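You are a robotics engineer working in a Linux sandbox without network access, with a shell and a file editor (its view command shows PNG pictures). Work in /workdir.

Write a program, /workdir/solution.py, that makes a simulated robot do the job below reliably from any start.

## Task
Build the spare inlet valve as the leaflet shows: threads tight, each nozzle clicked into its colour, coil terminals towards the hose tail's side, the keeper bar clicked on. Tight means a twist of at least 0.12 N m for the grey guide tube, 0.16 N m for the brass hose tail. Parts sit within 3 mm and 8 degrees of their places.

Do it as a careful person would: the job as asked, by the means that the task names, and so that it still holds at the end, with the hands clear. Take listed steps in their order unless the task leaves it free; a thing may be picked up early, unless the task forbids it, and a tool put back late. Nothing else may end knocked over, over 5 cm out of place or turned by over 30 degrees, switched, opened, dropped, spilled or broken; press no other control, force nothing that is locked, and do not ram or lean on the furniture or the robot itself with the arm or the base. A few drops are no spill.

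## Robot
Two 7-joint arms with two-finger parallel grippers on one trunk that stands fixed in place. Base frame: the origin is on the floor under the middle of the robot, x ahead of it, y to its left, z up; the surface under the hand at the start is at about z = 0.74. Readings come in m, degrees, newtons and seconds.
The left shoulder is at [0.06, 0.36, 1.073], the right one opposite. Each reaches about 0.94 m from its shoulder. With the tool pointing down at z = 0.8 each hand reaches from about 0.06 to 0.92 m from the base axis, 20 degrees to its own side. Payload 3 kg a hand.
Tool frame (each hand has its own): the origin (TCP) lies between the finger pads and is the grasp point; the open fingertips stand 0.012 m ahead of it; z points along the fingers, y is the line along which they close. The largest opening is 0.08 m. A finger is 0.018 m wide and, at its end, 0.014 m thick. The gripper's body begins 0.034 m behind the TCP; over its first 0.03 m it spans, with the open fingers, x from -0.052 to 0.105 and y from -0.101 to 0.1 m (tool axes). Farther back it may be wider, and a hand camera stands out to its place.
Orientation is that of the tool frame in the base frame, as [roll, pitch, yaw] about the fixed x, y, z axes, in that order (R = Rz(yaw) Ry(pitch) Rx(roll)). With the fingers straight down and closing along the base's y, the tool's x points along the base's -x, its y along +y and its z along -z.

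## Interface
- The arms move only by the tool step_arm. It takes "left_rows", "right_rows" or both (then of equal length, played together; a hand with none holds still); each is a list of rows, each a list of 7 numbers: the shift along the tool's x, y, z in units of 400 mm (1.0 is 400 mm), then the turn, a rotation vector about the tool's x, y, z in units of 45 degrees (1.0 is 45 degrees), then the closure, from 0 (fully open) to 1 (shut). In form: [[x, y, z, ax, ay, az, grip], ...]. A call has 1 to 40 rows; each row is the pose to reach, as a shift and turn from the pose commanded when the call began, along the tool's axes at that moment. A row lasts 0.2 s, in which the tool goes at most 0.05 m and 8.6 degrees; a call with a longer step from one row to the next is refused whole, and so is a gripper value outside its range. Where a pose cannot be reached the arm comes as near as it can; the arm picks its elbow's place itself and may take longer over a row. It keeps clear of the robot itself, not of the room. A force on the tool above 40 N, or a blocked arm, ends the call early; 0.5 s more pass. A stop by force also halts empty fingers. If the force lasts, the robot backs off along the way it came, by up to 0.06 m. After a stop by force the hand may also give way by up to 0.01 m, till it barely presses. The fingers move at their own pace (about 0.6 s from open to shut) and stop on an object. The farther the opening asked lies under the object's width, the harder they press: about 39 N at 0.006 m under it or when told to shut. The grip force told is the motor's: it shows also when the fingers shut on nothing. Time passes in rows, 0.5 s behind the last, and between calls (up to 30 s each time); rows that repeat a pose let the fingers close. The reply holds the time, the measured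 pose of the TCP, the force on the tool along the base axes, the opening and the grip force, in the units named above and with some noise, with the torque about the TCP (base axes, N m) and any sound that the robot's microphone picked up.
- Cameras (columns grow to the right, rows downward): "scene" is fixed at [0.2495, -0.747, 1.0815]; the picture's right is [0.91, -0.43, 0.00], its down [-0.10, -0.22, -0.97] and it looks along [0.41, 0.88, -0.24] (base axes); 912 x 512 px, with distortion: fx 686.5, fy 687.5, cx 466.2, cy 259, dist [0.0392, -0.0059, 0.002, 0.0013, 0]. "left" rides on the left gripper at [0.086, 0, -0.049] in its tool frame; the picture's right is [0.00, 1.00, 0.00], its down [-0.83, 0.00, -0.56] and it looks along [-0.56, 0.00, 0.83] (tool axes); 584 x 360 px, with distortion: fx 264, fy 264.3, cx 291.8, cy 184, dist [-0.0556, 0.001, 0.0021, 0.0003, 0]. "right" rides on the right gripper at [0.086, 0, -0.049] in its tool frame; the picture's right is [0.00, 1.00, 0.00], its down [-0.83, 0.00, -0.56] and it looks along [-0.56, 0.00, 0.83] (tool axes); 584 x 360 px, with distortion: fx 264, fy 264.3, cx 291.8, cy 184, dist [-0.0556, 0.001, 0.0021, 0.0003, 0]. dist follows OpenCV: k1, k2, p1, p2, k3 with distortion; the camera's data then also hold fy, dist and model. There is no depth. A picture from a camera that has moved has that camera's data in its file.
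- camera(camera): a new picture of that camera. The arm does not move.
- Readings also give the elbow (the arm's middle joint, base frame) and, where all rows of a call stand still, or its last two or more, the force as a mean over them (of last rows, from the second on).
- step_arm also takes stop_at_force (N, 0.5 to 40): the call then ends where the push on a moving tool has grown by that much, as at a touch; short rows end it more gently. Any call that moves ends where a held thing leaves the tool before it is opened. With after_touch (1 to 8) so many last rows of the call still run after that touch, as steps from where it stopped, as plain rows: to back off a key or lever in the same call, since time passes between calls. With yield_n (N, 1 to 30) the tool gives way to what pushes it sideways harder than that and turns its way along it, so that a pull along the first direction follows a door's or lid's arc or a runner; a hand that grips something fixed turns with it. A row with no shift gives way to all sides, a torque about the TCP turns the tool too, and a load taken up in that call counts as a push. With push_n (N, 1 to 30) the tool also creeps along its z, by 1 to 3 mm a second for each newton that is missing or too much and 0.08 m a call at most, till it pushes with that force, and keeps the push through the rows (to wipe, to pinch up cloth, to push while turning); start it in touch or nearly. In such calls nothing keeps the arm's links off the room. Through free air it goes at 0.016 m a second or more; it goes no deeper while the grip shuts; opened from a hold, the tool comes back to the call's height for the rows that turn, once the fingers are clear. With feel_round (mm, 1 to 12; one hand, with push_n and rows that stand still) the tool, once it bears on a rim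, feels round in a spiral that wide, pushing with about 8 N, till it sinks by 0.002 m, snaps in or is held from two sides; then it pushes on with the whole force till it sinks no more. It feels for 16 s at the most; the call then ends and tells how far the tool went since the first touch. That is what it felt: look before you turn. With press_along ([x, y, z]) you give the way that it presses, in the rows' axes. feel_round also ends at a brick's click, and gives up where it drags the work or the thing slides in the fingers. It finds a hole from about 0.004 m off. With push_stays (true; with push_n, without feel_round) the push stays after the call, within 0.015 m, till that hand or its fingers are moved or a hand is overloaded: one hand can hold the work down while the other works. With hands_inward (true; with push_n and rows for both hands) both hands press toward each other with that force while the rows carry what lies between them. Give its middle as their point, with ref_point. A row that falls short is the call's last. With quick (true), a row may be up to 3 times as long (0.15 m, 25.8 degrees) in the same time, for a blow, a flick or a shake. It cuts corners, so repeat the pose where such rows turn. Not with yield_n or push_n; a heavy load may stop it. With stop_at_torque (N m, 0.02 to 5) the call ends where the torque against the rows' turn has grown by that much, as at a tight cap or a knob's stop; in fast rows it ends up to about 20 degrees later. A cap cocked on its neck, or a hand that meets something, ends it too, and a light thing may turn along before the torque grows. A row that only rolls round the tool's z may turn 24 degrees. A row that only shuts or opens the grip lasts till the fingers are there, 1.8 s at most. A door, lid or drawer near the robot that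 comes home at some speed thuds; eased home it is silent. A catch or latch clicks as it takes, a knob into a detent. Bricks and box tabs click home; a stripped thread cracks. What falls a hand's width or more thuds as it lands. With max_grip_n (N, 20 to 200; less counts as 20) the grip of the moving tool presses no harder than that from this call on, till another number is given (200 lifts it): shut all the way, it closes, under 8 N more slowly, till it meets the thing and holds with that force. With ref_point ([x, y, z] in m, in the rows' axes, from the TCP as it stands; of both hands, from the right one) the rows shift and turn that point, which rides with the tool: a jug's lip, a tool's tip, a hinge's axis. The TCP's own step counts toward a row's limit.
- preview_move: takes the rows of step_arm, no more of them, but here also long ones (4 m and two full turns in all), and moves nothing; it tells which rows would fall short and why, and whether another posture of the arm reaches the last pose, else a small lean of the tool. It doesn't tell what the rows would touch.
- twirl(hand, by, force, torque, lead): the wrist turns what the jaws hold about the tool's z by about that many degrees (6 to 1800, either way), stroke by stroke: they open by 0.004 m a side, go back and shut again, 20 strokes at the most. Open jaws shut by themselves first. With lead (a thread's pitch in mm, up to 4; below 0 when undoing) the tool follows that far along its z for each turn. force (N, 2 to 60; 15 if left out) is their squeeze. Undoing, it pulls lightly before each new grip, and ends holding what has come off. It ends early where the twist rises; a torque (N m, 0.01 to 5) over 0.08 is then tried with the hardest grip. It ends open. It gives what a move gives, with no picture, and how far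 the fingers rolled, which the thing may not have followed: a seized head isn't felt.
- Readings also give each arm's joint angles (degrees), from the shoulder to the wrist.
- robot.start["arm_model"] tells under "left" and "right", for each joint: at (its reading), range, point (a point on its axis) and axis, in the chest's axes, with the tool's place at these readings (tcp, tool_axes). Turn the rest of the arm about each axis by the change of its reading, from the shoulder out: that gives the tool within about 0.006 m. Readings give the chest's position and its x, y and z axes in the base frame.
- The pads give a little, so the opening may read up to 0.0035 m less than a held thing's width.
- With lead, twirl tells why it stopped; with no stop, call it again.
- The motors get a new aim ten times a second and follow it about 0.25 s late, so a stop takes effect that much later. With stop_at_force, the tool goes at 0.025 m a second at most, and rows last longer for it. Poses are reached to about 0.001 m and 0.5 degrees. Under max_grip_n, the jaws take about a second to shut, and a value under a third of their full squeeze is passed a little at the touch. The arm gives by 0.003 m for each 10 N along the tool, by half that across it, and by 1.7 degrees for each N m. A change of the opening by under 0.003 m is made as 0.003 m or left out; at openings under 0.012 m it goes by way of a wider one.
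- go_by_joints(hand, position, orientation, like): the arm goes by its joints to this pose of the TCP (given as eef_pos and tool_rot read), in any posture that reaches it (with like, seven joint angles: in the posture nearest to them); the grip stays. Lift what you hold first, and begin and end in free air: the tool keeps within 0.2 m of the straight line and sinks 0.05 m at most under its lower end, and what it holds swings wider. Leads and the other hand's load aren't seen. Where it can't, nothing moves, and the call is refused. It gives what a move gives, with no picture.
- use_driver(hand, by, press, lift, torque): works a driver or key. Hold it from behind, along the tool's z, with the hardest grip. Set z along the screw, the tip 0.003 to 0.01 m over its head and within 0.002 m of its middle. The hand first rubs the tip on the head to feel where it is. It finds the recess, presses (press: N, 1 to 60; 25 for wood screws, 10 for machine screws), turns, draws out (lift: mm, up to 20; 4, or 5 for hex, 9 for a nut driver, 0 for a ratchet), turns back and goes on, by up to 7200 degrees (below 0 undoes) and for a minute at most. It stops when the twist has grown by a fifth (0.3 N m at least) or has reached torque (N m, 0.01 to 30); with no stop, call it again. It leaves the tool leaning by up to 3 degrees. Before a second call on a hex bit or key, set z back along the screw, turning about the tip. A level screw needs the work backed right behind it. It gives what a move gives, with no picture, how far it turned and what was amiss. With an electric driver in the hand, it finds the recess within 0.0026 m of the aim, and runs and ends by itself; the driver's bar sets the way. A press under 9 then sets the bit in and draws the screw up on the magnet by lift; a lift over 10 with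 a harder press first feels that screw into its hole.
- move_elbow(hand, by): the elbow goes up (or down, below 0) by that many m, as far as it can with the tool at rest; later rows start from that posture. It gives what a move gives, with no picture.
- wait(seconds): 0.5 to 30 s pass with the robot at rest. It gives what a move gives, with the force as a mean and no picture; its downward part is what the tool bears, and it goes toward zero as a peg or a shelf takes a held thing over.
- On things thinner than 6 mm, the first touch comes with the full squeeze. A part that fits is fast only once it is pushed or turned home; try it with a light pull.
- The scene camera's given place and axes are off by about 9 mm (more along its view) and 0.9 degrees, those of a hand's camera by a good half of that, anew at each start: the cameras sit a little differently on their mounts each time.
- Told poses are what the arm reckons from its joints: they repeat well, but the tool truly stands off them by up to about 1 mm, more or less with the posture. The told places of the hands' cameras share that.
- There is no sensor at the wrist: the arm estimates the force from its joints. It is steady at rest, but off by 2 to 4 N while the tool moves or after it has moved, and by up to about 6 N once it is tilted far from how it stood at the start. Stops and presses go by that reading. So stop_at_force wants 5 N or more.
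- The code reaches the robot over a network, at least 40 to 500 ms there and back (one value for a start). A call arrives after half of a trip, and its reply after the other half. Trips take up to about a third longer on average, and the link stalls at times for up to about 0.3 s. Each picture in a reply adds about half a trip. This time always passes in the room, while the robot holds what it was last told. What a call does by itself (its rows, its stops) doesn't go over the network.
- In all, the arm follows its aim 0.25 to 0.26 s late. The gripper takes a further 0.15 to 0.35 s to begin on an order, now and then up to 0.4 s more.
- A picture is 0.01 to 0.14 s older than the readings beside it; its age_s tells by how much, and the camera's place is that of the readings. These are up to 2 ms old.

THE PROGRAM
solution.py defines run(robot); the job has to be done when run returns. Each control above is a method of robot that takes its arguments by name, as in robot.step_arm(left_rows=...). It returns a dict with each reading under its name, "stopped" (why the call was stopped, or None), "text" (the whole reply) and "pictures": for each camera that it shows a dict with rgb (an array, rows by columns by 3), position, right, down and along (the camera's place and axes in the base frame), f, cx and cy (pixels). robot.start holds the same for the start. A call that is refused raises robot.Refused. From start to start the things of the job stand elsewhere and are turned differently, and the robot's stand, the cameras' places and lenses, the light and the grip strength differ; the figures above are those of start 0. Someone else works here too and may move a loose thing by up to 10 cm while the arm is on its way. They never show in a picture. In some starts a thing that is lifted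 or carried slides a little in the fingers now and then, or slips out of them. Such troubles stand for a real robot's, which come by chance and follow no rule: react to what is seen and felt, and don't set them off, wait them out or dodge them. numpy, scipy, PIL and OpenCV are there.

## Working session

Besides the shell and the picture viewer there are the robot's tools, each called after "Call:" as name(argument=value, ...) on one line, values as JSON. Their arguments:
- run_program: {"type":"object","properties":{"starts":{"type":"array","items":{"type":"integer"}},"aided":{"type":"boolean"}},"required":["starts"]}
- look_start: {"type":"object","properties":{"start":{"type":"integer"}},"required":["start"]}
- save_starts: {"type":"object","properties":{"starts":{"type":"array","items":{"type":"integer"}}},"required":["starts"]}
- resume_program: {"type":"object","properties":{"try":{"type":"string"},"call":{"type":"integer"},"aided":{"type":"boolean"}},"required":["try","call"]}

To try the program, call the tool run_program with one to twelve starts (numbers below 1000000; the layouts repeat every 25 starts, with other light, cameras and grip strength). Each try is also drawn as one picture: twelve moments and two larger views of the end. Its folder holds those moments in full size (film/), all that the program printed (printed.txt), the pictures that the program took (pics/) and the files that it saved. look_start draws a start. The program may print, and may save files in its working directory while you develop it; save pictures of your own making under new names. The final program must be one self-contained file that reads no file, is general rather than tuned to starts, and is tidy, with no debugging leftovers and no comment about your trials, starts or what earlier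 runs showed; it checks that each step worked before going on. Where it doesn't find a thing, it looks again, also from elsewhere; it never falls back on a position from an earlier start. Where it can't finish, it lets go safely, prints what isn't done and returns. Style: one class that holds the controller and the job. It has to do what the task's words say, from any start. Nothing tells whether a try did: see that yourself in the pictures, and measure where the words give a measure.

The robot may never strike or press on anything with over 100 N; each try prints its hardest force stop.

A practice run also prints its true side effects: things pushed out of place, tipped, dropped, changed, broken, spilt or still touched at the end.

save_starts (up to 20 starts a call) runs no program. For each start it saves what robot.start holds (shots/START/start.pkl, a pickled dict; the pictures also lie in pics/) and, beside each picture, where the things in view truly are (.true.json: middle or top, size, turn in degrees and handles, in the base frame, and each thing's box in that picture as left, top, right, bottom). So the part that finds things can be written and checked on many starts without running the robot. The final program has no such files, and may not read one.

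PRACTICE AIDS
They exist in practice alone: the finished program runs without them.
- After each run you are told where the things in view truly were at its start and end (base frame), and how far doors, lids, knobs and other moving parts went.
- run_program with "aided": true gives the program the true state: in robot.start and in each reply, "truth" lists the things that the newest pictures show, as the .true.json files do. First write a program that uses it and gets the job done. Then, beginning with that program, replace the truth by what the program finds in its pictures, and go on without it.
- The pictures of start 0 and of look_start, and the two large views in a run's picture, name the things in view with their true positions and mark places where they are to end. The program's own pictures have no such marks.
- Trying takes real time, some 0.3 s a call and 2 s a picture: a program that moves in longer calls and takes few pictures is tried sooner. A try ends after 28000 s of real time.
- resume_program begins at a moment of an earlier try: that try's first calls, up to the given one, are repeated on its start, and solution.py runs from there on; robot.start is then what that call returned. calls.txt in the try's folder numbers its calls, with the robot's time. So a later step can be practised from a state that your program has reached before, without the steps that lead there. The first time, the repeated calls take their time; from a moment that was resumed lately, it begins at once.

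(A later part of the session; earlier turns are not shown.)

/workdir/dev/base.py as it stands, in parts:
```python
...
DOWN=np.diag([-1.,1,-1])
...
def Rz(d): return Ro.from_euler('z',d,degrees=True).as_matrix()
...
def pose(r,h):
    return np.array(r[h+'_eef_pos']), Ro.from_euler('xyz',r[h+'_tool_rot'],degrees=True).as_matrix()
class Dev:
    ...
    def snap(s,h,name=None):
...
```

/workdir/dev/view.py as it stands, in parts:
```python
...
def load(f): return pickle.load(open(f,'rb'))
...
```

View /workdir/start0/pics/000_scene.png

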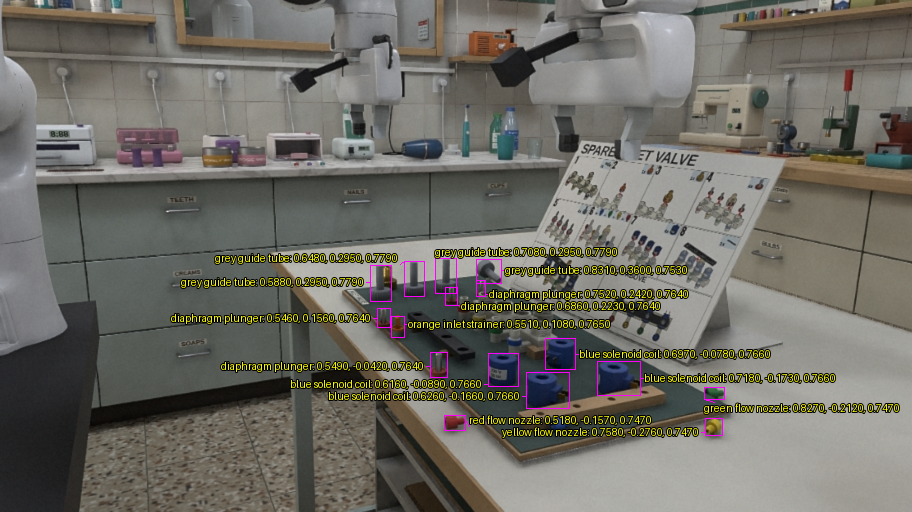

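```bash
cd /workdir && cat dev/ba.py dev/view.py tmp/mont.py && ls runs/004_start2 runs/007_start2 runs/007_start2/* shots/0 shots/0/pics && cat runs/007_start2/calls.txt | tail -30 | cut -c1-200; cat shots/0/pics/000_scene.true.json | head -60
```

```text
import sys; sys.path.insert(0,'/workdir/dev')
from base import *
from view import load
from scipy.optimize import least_squares
def project(v,X):
    P=(np.asarray(X)-v['cp'])@v['cR']
    x,y=P[...,0]/P[...,2],P[...,1]/P[...,2]; k1,k2,p1,p2,_=v['dist']; r=np.minimum(x*x+y*y,4); g=1+k1*r+k2*r*r
    return np.stack([v['f']*(x*g+2*p1*x*y+p2*(r+2*x*x))+v['cx'],v['fy']*(y*g+p1*(r+2*y*y)+2*p2*x*y)+v['cy']],-1)
def rays(v,uv):
    K=np.array([[v['f'],0,v['cx']],[0,v['fy'],v['cy']],[0,0,1]])
    n=cv2.undistortPointsIter(np.asarray(uv,float).reshape(-1,1,2),K,v['dist'],None,None,(3,30,1e-9)).reshape(-1,2)
    d=np.c_[n,np.ones(len(n))]@v['cR'].T
    return d/np.linalg.norm(d,axis=1,keepdims=True)
def setcal(v,c):
    R=np.array([v['right'],v['down'],v['along']]).T
    v['cR']=R@Ro.from_rotvec(c[3:6]).as_matrix(); v['cp']=v['position']+R@c[:3]
def calibrate(V,verbose=True):
    sift=cv2.SIFT_create(contrastThreshold=.015,enable_precise_upscale=True)
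    for v in V:
        setcal(v,np.zeros(6))
        g=cv2.cvtColor(v['rgb'],cv2.COLOR_RGB2GRAY); m=np.full(g.shape,255,np.uint8); m[255:,:230]=0; m[255:,360:]=0
        v['kp'],v['de']=sift.detectAndCompute(g,m); v['pt']=np.array([k.pt for k in v['kp']])
    M=[]
    bf=cv2.BFMatcher()
    for i in range(len(V)):
        for j in range(i):
            mm=[a for a,b in bf.knnMatch(V[i]['de'],V[j]['de'],k=2) if a.distance<.7*b.distance]
            if len(mm)>5 and np.linalg.norm(V[i]['cp']-V[j]['cp'])>.02: M.append((i,j,V[i]['pt'][[m.queryIdx for m in mm]],V[j]['pt'][[m.trainIdx for m in mm]]))
    def res(c):
        for v in V: setcal(v,c)
        out=[]
        for i,j,a,b in M:
            ra,rb=rays(V[i],a),rays(V[j],b); t=V[j]['cp']-V[i]['cp']
            na=np.cross(t,ra); nb=np.cross(t,rb)
            out.append(264*(na*rb).sum(1)/np.sqrt((na**2).sum(1)+(nb**2).sum(1)))
        return np.concatenate(out)
    c=np.zeros(6)
    for s in (4,1,.3):
        c=least_squares(res,c,loss='cauchy',f_scale=s,x_scale=.01).x
    r=res(c)
    if verbose: print('cal',(c[:3]*1e3).round(2),np.degrees(c[3:]).round(3),len(r),np.median(abs(r)))
    return c
if __name__=='__main__':
    V=[load(f'/workdir/runs/004_start2/v{n:02d}.pkl') for n in range(1,35) if n!=6]
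    for v in V[:23:2]:
        R=np.array([v['right'],v['down'],v['along']]).T
        print((v['R'].T@(v['position']-v['tcp'])*1e3).round(2),Ro.from_matrix(CAM_R.T@v['R'].T@R).as_rotvec(degrees=True).round(2),v['age_s'],np.percentile(v['rgb'].reshape(-1,3),[50,97],axis=0).ravel())
    L=[v for v in V if v['hand']=='left']; R=[v for v in V if v['hand']=='right']
    calibrate(L[::2]);calibrate(L[1::2]); cl=calibrate(L); cr=calibrate(R)
    pickle.dump({'left':cl,'right':cr},open('/workdir/dev/cal2.pkl','wb'))
    seen={}
    for v in V:
        for t in v['truth'] or []: seen[t['name']]=t
    print(seen)
import sys,pickle,cv2,glob,numpy as np
sys.path.insert(0,'/workdir/tmp')
from mont import mont
def load(f): return pickle.load(open(f,'rb'))
def bgr(p,gain=1.3,flip=True):
    i=np.clip(p['rgb'][...,::-1].astype(float)*gain,0,255).astype(np.uint8)
    return np.ascontiguousarray(i[::-1,::-1]) if flip and p['hand']!='scene' else i
if __name__=='__main__':
    run=glob.glob(f'/workdir/runs/{sys.argv[1]}*')[0]; cols=int(sys.argv[2]); sc=float(sys.argv[3]); names=sys.argv[4:]
    names=[n if not n.isdigit() else 'v%02d'%int(n) for n in names]
    mont([bgr(load(f'{run}/{n}.pkl')) for n in names],cols,'/workdir/tmp/a.png',sc,names)
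import cv2,sys,numpy as np
def mont(files,cols,out,scale=1.0,labels=None):
    ims=[cv2.imread(f) if isinstance(f,str) else f for f in files]
    ims=[cv2.resize(i,None,fx=scale,fy=scale,interpolation=cv2.INTER_AREA if scale<1 else cv2.INTER_CUBIC) for i in ims]
    h=max(i.shape[0] for i in ims); w=max(i.shape[1] for i in ims)
    rows=(len(ims)+cols-1)//cols
    M=np.zeros((rows*h,cols*w,3),np.uint8)
    for k,i in enumerate(ims):
        r,c=divmod(k,cols); M[r*h:r*h+i.shape[0],c*w:c*w+i.shape[1]]=i
        if labels: cv2.putText(M,str(labels[k]),(c*w+4,r*h+16),0,0.55,(0,255,255),2)
    cv2.imwrite(out,M)
runs/007_start2/calls.txt
runs/007_start2/film.png
runs/007_start2/printed.txt
runs/007_start2/solution.py
runs/007_start2/v01.pkl
runs/007_start2/v02.pkl

runs/004_start2:
calls.txt
film
film.png
pics
printed.txt
solution.py
v01.pkl
v02.pkl
v03.pkl
v04.pkl
v05.pkl
v07.pkl
v08.pkl
v09.pkl
v10.pkl
v11.pkl
v12.pkl
v13.pkl
v14.pkl
v15.pkl
v16.pkl
v17.pkl
v18.pkl
v19.pkl
v20.pkl
v21.pkl
v22.pkl
v23.pkl
v24.pkl
v25.pkl
v26.pkl
v27.pkl
v28.pkl
v29.pkl
v30.pkl
v31.pkl
v32.pkl
v33.pkl
v34.pkl
v35.pkl
x.pkl

runs/007_start2:
calls.txt
film
film.png
pics
printed.txt
solution.py
v01.pkl
v02.pkl

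runs/007_start2/film:
00_0s.png
01_11s.png
02_23s.png
03_33s.png
04_105s.png
05_119s.png
06_125s.png
07_177s.png
08_223s.png
09_248s.png
10_275s.png
11_294s.png

runs/007_start2/pics:
076_left.json
076_left.png
112_left.json
112_left.png
141_left.json
141_left.png

shots/0:
pics
start.pkl

shots/0/pics:
000_left.json
000_left.png
000_left.true.json
000_right.json
000_right.png
000_right.true.json
000_scene.json
000_scene.png
000_scene.true.json
92 257.6 s step_arm
93 258.7 s step_arm
94 258.8 s camera
95 259.9 s step_arm
96 261.3 s step_arm
97 263.0 s step_arm
98 264.6 s step_arm
99 266.0 s step_arm
100 267.3 s step_arm
101 268.7 s step_arm
102 270.0 s step_arm
103 271.4 s step_arm
104 272.7 s step_arm
105 274.0 s step_arm
106 275.4 s step_arm
107 276.7 s step_arm
108 278.1 s step_arm
109 279.4 s step_arm
110 280.8 s step_arm
111 282.1 s step_arm
112 283.4 s step_arm
113 284.8 s step_arm
114 286.1 s step_arm
115 287.5 s step_arm
116 288.8 s step_arm
117 290.1 s step_arm
118 291.5 s step_arm
119 292.6 s step_arm
120 292.7 s camera
121 294.1 s step_arm
{"time_s": 0.0, "things": [{"name": "diaphragm plunger", "centre": [0.752, 0.242, 0.764], "size": [0.02, 0.02, 0.027], "yaw": -166.0, "tilt": 0, "foot_top_z": [0.751, 0.778], "box": [476, 280, 485, 296]}, {"name": "blue solenoid coil", "centre": [0.616, -0.089, 0.766], "size": [0.033, 0.047, 0.03], "yaw": -57.0, "tilt": 0, "foot_top_z": [0.751, 0.781], "box": [488, 353, 518, 386]}, {"name": "diaphragm plunger", "centre": [0.549, -0.042, 0.764], "size": [0.02, 0.02, 0.027], "yaw": -128.0, "tilt": 0, "foot_top_z": [0.751, 0.778], "box": [430, 352, 447, 377]}, {"name": "blue solenoid coil", "centre": [0.718, -0.173, 0.766], "size": [0.033, 0.047, 0.03], "yaw": -147.0, "tilt": 0, "foot_top_z": [0.751, 0.781], "box": [597, 361, 640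, 395]}, {"name": "diaphragm plunger", "centre": [0.546, 0.156, 0.764], "size": [0.02, 0.02, 0.027], "yaw": 65.0, "tilt": 0, "foot_top_z": [0.751, 0.778], "box": [377, 308, 390, 327]}, {"name": "blue solenoid coil", "centre": [0.697, -0.078, 0.766], "size": [0.033, 0.047, 0.03], "yaw": 119.0, "tilt": 0, "foot_top_z": [0.751, 0.781], "box": [545, 338, 575, 369]}, {"name": "diaphragm plunger", "centre": [0.686, 0.223, 0.764], "size": [0.02, 0.02, 0.027], "yaw": -28.0, "tilt": 0, "foot_top_z": [0.751, 0.778], "box": [445, 287, 457, 305]}, {"name": "blue solenoid coil", "centre": [0.626, -0.166, 0.766], "size": [0.033, 0.047, 0.03], "yaw": -147.0, "tilt": 0, "foot_top_z": [0.751, 0.781], "box": [526, 372, 569, 408]}, {"name": "orange inlet strainer", "centre": [0.551, 0.108, 0.765], "size": [0.02, 0.02, 0.028], "yaw": 102.0, "tilt": 0, "foot_top_z": [0.751, 0.779], "box": [391, 316, 404, 337]}, {"name": "grey guide tube", "centre": [0.588, 0.295, 0.779], "size": [0.036, 0.036, 0.056], "yaw": -90.0, "tilt": 0, "foot_top_z": [0.751, 0.807], "box": [370, 265, 391, 301]}, {"name": "red flow nozzle", "centre": [0.518, -0.157, 0.747], "size": [0.014, 0.014, 0.02], "yaw": 83.0, "tilt": 90, "foot_top_z": [0.738, 0.755], "box": [444, 415, 465, 430]}, {"name": "grey guide tube", "centre": [0.648, 0.295, 0.779], "size": [0.036, 0.036, 0.056], "yaw": -90.0, "tilt": 0, "foot_top_z": [0.751, 0.807], "box": [404, 261, 424, 296]}, {"name": "yellow flow nozzle", "centre": [0.758, -0.276, 0.747], "size": [0.014, 0.014, 0.02], "yaw": -159.0, "tilt": 90, "foot_top_z": [0.74, 0.754], "box": [705, 418, 722, 435]}, {"name": "grey guide tube", "centre": [0.708, 0.295, 0.779], "size": [0.036, 0.036, 0.056], "yaw": -90.0, "tilt": 0, "foot_top_z": [0.751, 0.807], "box": [435, 258, 456, 293]}, {"name":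 "green flow nozzle", "centre": [0.827, -0.212, 0.747], "size": [0.014, 0.014, 0.02], "yaw": -19.0, "tilt": 90, "foot_top_z": [0.74, 0.754], "box": [704, 387, 724, 399]}, {"name": "grey guide tube", "centre": [0.831, 0.36, 0.753], "size": [0.036, 0.036, 0.056], "yaw": 0.0, "tilt": 105, "foot_top_z": [0.723, 0.783], "box": [476, 259, 501, 283]}]}
```

```bash
cd /workdir && python3 dev/view.py 004 3 1.0 1 2 3 4 5 7 8 9 10 && cp tmp/a.png tmp/b.png && python3 dev/view.py 006 3 1.0 1 2 3 5 8 10 12 14 17
```

```text
(no output)
```

View /workdir/tmp/b.png

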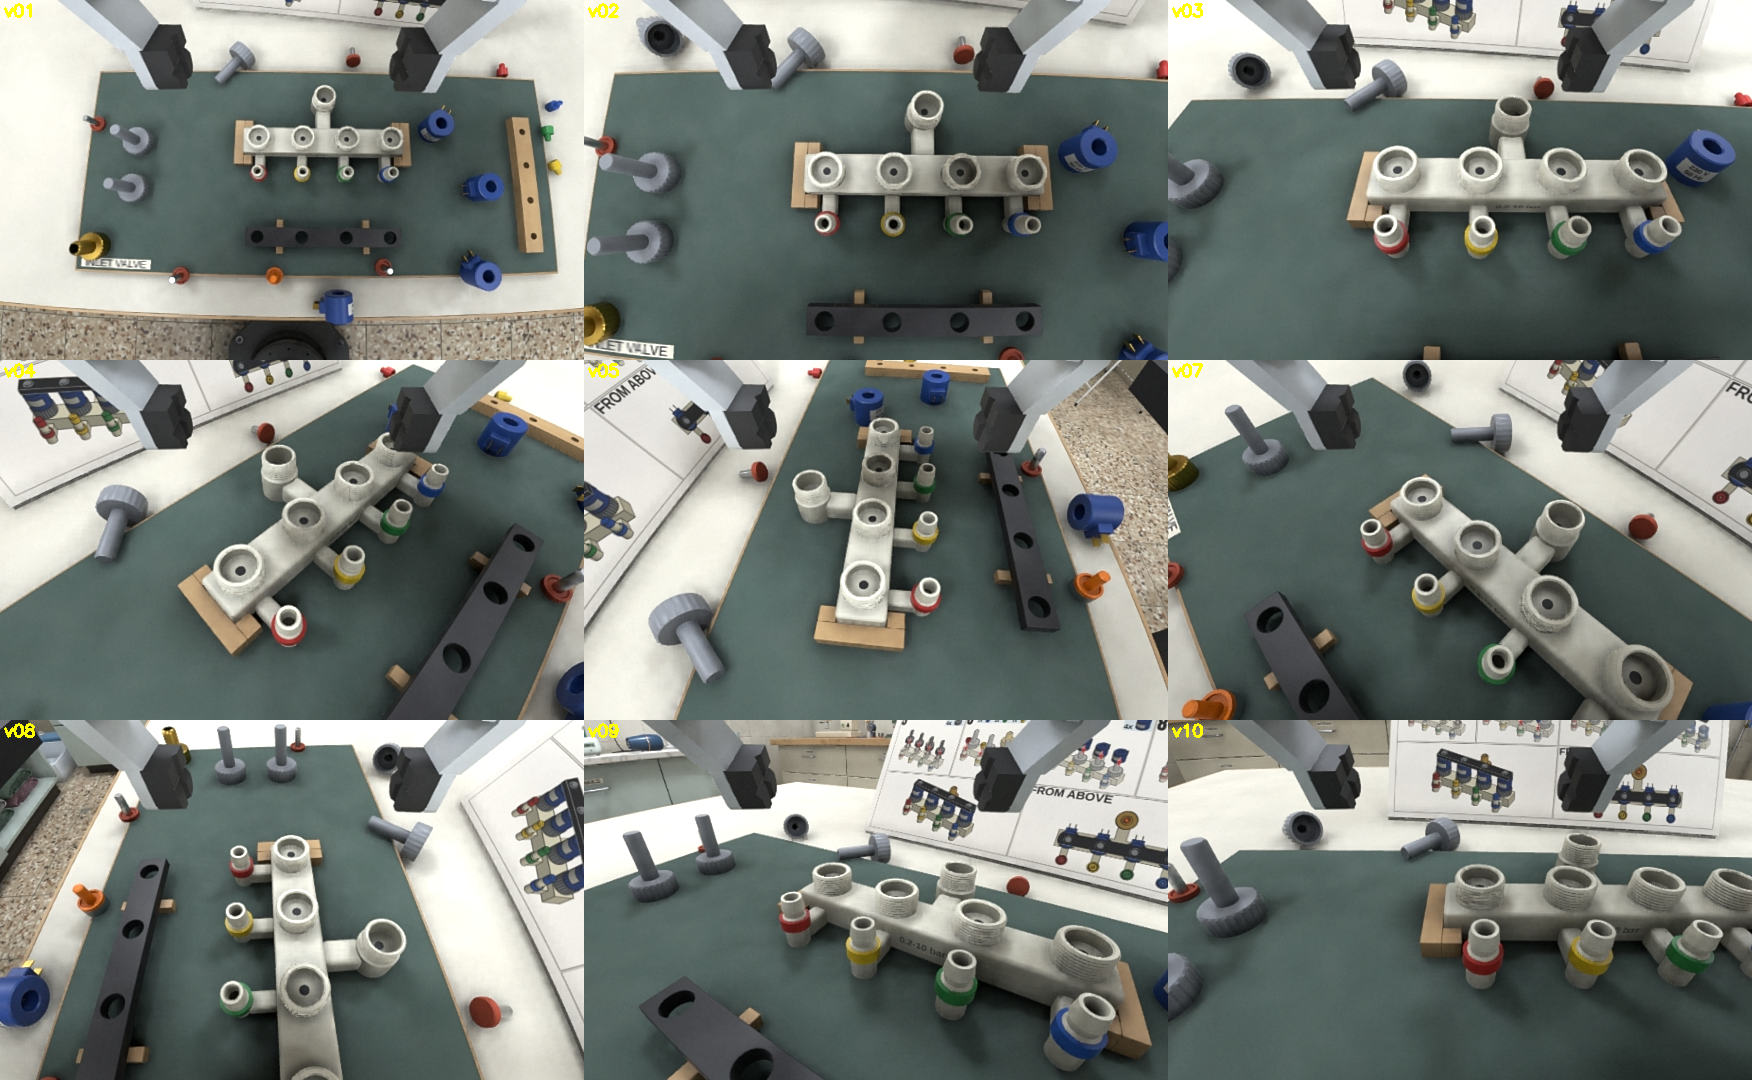

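View /workdir/tmp/a.png

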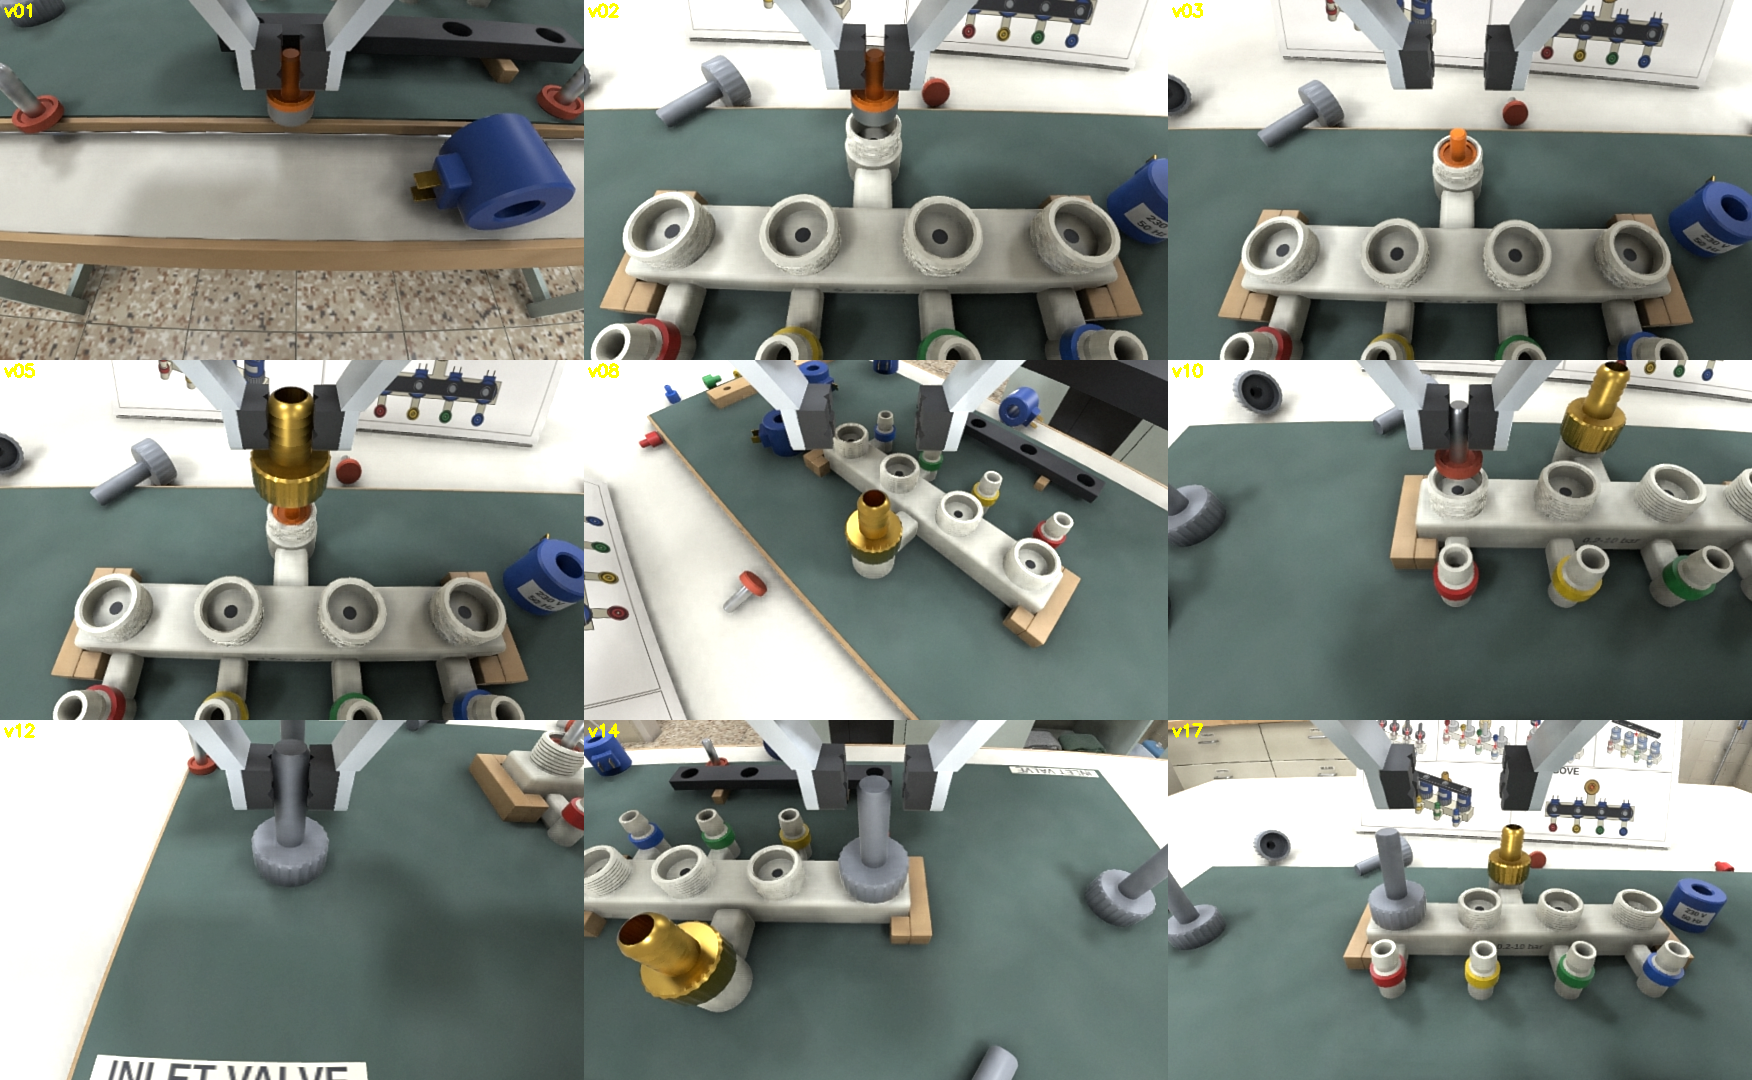

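```bash
cd /workdir
python3 - <<'E'
import pickle,json,glob,numpy as np
s=pickle.load(open('shots/2/start.pkl','rb'))
print(s.keys()); print(json.dumps(s['arm_model'],default=lambda a:np.round(a,4).tolist())[:3000])
for k in range(12):
    T={}
    for f in glob.glob(f'shots/{k}/pics/*.true.json'):
        for t in json.load(open(f))['things']: T[(t['name'],tuple(t['centre']))]=t
    s=pickle.load(open(f'shots/{k}/start.pkl','rb'))
    print(k,s['left_eef_pos'],s['right_eef_pos'],s['chest position'])
    print('   ',' '.join(f"{t['name'].split()[-1][:4]}({t['centre'][0]*1e3:.0f},{t['centre'][1]*1e3:.0f},{t['tilt']})" for t in sorted(T.values(),key=lambda t:t['name'].split()[-1])))
E
```

```text
dict_keys(['stopped', 'text', 't', 'left_eef_pos', 'left_tool_rot', 'left_contact_force', 'left_torque', 'left_gripper_width', 'left_finger_force', 'left_joint angles', 'left_elbow', 'right_eef_pos', 'right_tool_rot', 'right_contact_force', 'right_torque', 'right_gripper_width', 'right_finger_force', 'right_joint angles', 'right_elbow', 'chest position', 'chest axes', 'pictures', 'arm_model'])
{"left": {"at": [23.49, 26.92, 4.49, 82.0, -2.15, 71.18, 28.21], "range": [[-164.0, 164.0], [-99.0, 99.0], [-164.0, 164.0], [6.0, 174.0], [-164.0, 164.0], [-33.0, 179.0], [-209.0, 119.0]], "point": [[0.06, 0.36, 0.0], [0.06, 0.36, 0.0], [0.1912, 0.303, 0.2818], [0.2559, 0.2678, 0.2445], [0.6011, 0.0862, 0.1985], [0.6011, 0.0862, 0.1985], [0.6787, 0.0447, 0.0915]], "axis": [[0.0, 0.0, -1.0], [0.3986, 0.9171, 0.0], [-0.4153, 0.1805, -0.8916], [0.4615, 0.8865, -0.0355], [-0.8341, 0.4471, 0.323], [0.4725, 0.8814, 0.0], [0.0004, -0.0002, 1.0]], "slides": [false, false, false, false, false, false, false], "tcp": [0.6786, 0.0447, -0.0085], "tool_axes": [[-1.0, -0.0003, 0.0004], [-0.0003, 1.0, 0.0002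], [-0.0004, 0.0002, -1.0]]}, "right": {"at": [-3.78, -33.7, 1.83, 157.12, 0.99, 56.63, -2.92], "range": [[-164.0, 164.0], [-99.0, 99.0], [-164.0, 164.0], [6.0, 174.0], [-164.0, 164.0], [-33.0, 179.0], [-209.0, 119.0]], "point": [[0.06, -0.36, 0.0], [0.06, -0.36, 0.0], [-0.115, -0.3484, 0.2629], [-0.0463, -0.3503, 0.3086], [0.3192, -0.3673, 0.166], [0.3192, -0.3673, 0.166], [0.407, -0.372, 0.0589]], "axis": [[0.0, 0.0, 1.0], [0.066, 0.9978, 0.0], [-0.5537, 0.0366, 0.8319], [0.0395, 0.9991, -0.0177], [0.8335, -0.0427, -0.5509], [0.049, 0.9988, -0.0032], [-0.0011, -0.0032, -1.0]], "slides": [false, false, false, false, false, false, false], "tcp": [0.4069, -0.3723, -0.0411], "tool_axes": [[-1.0, -0.0019, 0.0011], [-0.0019, 1.0, -0.0032], [-0.0011, -0.0032, -1.0]]}}
0 [0.5511, 0.2303, 1.033] [0.6317, -0.2208, 1.0391] [-0.0001, 0.0001, 1.0731]
    coil(616,-89,0) coil(718,-173,0) coil(697,-78,0) coil(626,-166,0) nozz(518,-157,90) nozz(758,-276,90) nozz(827,-212,90) plun(752,242,0) plun(549,-42,0) plun(546,156,0) plun(686,223,0) stra(551,108,0) tube(588,295,0) tube(648,295,0) tube(708,295,0) tube(831,360,105)
1 [0.5096, 0.1616, 1.0476] [0.5244, -0.2915, 1.0513] [-0.0001, 0.0002, 1.073]
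    coil(593,-284,0) coil(718,-176,0) coil(859,-284,0) coil(775,-177,0) nozz(733,-399,90) nozz(583,-334,90) nozz(888,-309,90) plun(567,-53,106) plun(681,30,0) plun(859,140,0) plun(559,81,106) stra(628,81,0) tube(575,263,90) tube(698,195,0) tube(785,213,105) tube(845,280,90)
2 [0.6787, 0.0448, 1.0645] [0.4069, -0.3724, 1.0317] [-0.0, -0.0001, 1.0732]
    coil(505,-223,0) coil(602,-232,0) coil(686,-187,0) coil(462,-52,90) nozz(775,-302,90) nozz(634,-366,90) nozz(678,-348,90) plun(789,-84,106) plun(494,130,0) plun(507,-113,0) plun(683,257,0) stra(498,17,0) tube(763,80,90) tube(598,195,0) tube(658,195,0) tube(806,231,105)
3 [0.5205, 0.2903, 1.068] [0.4897, -0.1866, 0.995] [-0.0003, 0.0001, 1.0731]
    coil(515,-94,0) coil(677,-38,0) coil(470,-24,23) coil(764,-141,0) nozz(626,-186,90) nozz(711,-187,90) nozz(673,-216,90) plun(534,297,0) plun(598,270,0) plun(796,174,106) plun(725,333,0) stra(566,254,0) tube(503,392,90) tube(629,429,119) tube(658,345,0) tube(753,371,90)
4 [0.64, 0.1904, 1.0083] [0.4729, -0.2211, 1.0991] [0.0001, 0.0002, 1.073]
    coil(522,-204,0) coil(621,-275,0) coil(762,-264,0) coil(738,-191,0) nozz(741,-379,90) nozz(716,-310,90) nozz(581,-370,90) plun(654,126,0) plun(722,131,0) plun(457,12,106) plun(760,34,0) stra(501,99,0) tube(538,195,0) tube(598,195,0) tube(614,242,105) tube(749,326,105)
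5 [0.498, 0.2154, 1.0698] [0.515, -0.2643, 1.0977] [-0.0, -0.0, 1.0731]
    coil(682,-129,0) coil(600,-222,0) coil(760,-155,0) coil(748,-209,0) nozz(613,-287,90) nozz(683,-319,90) nozz(792,-293,90) plun(691,179,0) plun(745,193,0) plun(604,71,0) plun(644,241,0) stra(826,225,0) tube(864,46,91) tube(694,283,105) tube(758,245,0) tube(927,246,105)
6 [0.5988, 0.3331, 1.0476] [0.6457, -0.1849, 1.0734] [-0.0, -0.0001, 1.0731]
    coil(546,-94,0) coil(661,-79,0) coil(753,-138,0) coil(828,-37,27) nozz(736,-293,90) nozz(573,-246,90) nozz(608,-237,90) plun(546,309,0) plun(711,236,0) plun(643,284,0) plun(546,199,0) stra(589,284,0) tube(544,149,90) tube(685,354,105) tube(708,295,0) tube(868,311,105)
7 [0.6334, 0.2703, 1.0584] [0.5219, -0.222, 1.0348] [0.0001, 0.0002, 1.0731]
    coil(557,-80,0) coil(650,-105,0) coil(525,65,30) coil(787,-178,0) nozz(641,-264,90) nozz(568,-227,90) nozz(591,-274,90) plun(648,242,0) plun(754,279,0) plun(708,220,0) plun(841,29,106) stra(807,259,0) tube(547,275,90) tube(648,295,0) tube(692,382,90) tube(796,437,105)
8 [0.5505, 0.2822, 1.0801] [0.6067, -0.2723, 1.1012] [-0.0001, -0.0, 1.073]
    coil(467,-145,90) coil(600,-55,0) coil(762,-57,0) coil(757,16,0) nozz(537,-220,90) nozz(558,-181,90) nozz(614,-230,90) plun(468,30,106) plun(761,122,0) plun(758,183,0) plun(517,228,0) stra(645,296,0) tube(500,360,105) tube(598,345,0) tube(628,408,90) tube(756,442,105)
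9 [0.6311, 0.2101, 1.0531] [0.4643, -0.2339, 1.0445] [0.0001, -0.0001, 1.073]
    coil(529,-168,25) coil(605,-225,0) coil(710,-205,0) coil(805,-232,0) nozz(608,-349,90) nozz(530,-334,90) nozz(552,-374,90) plun(688,301,106) plun(810,147,0) plun(811,-81,0) plun(553,39,0) stra(606,153,0) tube(541,161,90) tube(648,195,0) tube(708,195,0) tube(794,299,105)
10 [0.5904, 0.2712, 1.0649] [0.625, -0.2677, 1.0843] [0.0, -0.0, 1.073]
    coil(500,-85,0) coil(461,101,90) coil(617,-54,0) coil(731,-135,0) nozz(603,-223,90) nozz(703,-227,90) nozz(786,-157,90) plun(466,302,106) plun(699,269,0) plun(757,25,0) plun(758,117,0) stra(645,272,0) tube(786,237,105) tube(598,345,0) tube(658,345,0) tube(726,449,105)
11 [0.567, 0.2548, 1.0588] [0.6176, -0.3081, 1.0933] [0.0, -0.0, 1.0731]
    coil(659,-183,0) coil(599,-47,0) coil(760,-155,0) coil(867,-162,0) nozz(877,-257,90) nozz(780,-313,90) nozz(690,-283,90) plun(792,305,0) plun(858,117,0) plun(785,197,0) plun(838,176,0) stra(710,240,0) tube(625,193,105) tube(726,324,119) tube(758,245,0) tube(874,288,90)
```

```bash
cd /workdir && cat >> dev/base.py <<'E'
def both(d,goals,hold=2,step=.045,g=None,**kw):
    D={}
    for h,(p,R) in goals.items():
        p0,R0=pose(d.r,h); D[h]=(R0.T@(np.array(p)-p0),Ro.from_matrix(R0.T@R).as_rotvec(degrees=True))
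        if g is not None: d.g[h]=g
    n=int(max(max(np.linalg.norm(a)/step,np.linalg.norm(w)/8) for a,w in D.values()))+1
    d.r=d.robot.step_arm(**{h+'_rows':[list(a*min(k,n)/n/.4)+list(w*min(k,n)/n/45)+[d.g[h]] for k in range(1,n+1+hold)] for h,(a,w) in D.items()},**kw)
    if d.r['stopped']: print(d.r['stopped'])
E
cat > solution.py <<'E'
import sys; sys.path.insert(0,'/workdir/dev')
from base import *
def run(robot):
    d=Dev(robot); S={'left':1,'right':-1}
    P=lambda s,x,y,z,yaw:((x,s*y,z),Rz(s*yaw)@DOWN)
    for q in [(.52,.22,.99,0),(.72,.26,.97,0),(.66,.40,.97,-90),(.66,.13,.95,-90)]:
        both(d,{h:P(s,*q) for h,s in S.items()})
        for h in S: d.snap(h)
    both(d,{h:P(s,.5,.35,.98,0) for h,s in S.items()})
    for h,s in S.items():
        for q in [(.66,.03,.88,-80),(.64,0,.88,0),(.66,0,.88,60)]:
            both(d,{h:P(s,*q)}); d.snap(h); 
        both(d,{h:P(s,.5,.35,.98,0)})
E
```

```text
(no output)
```

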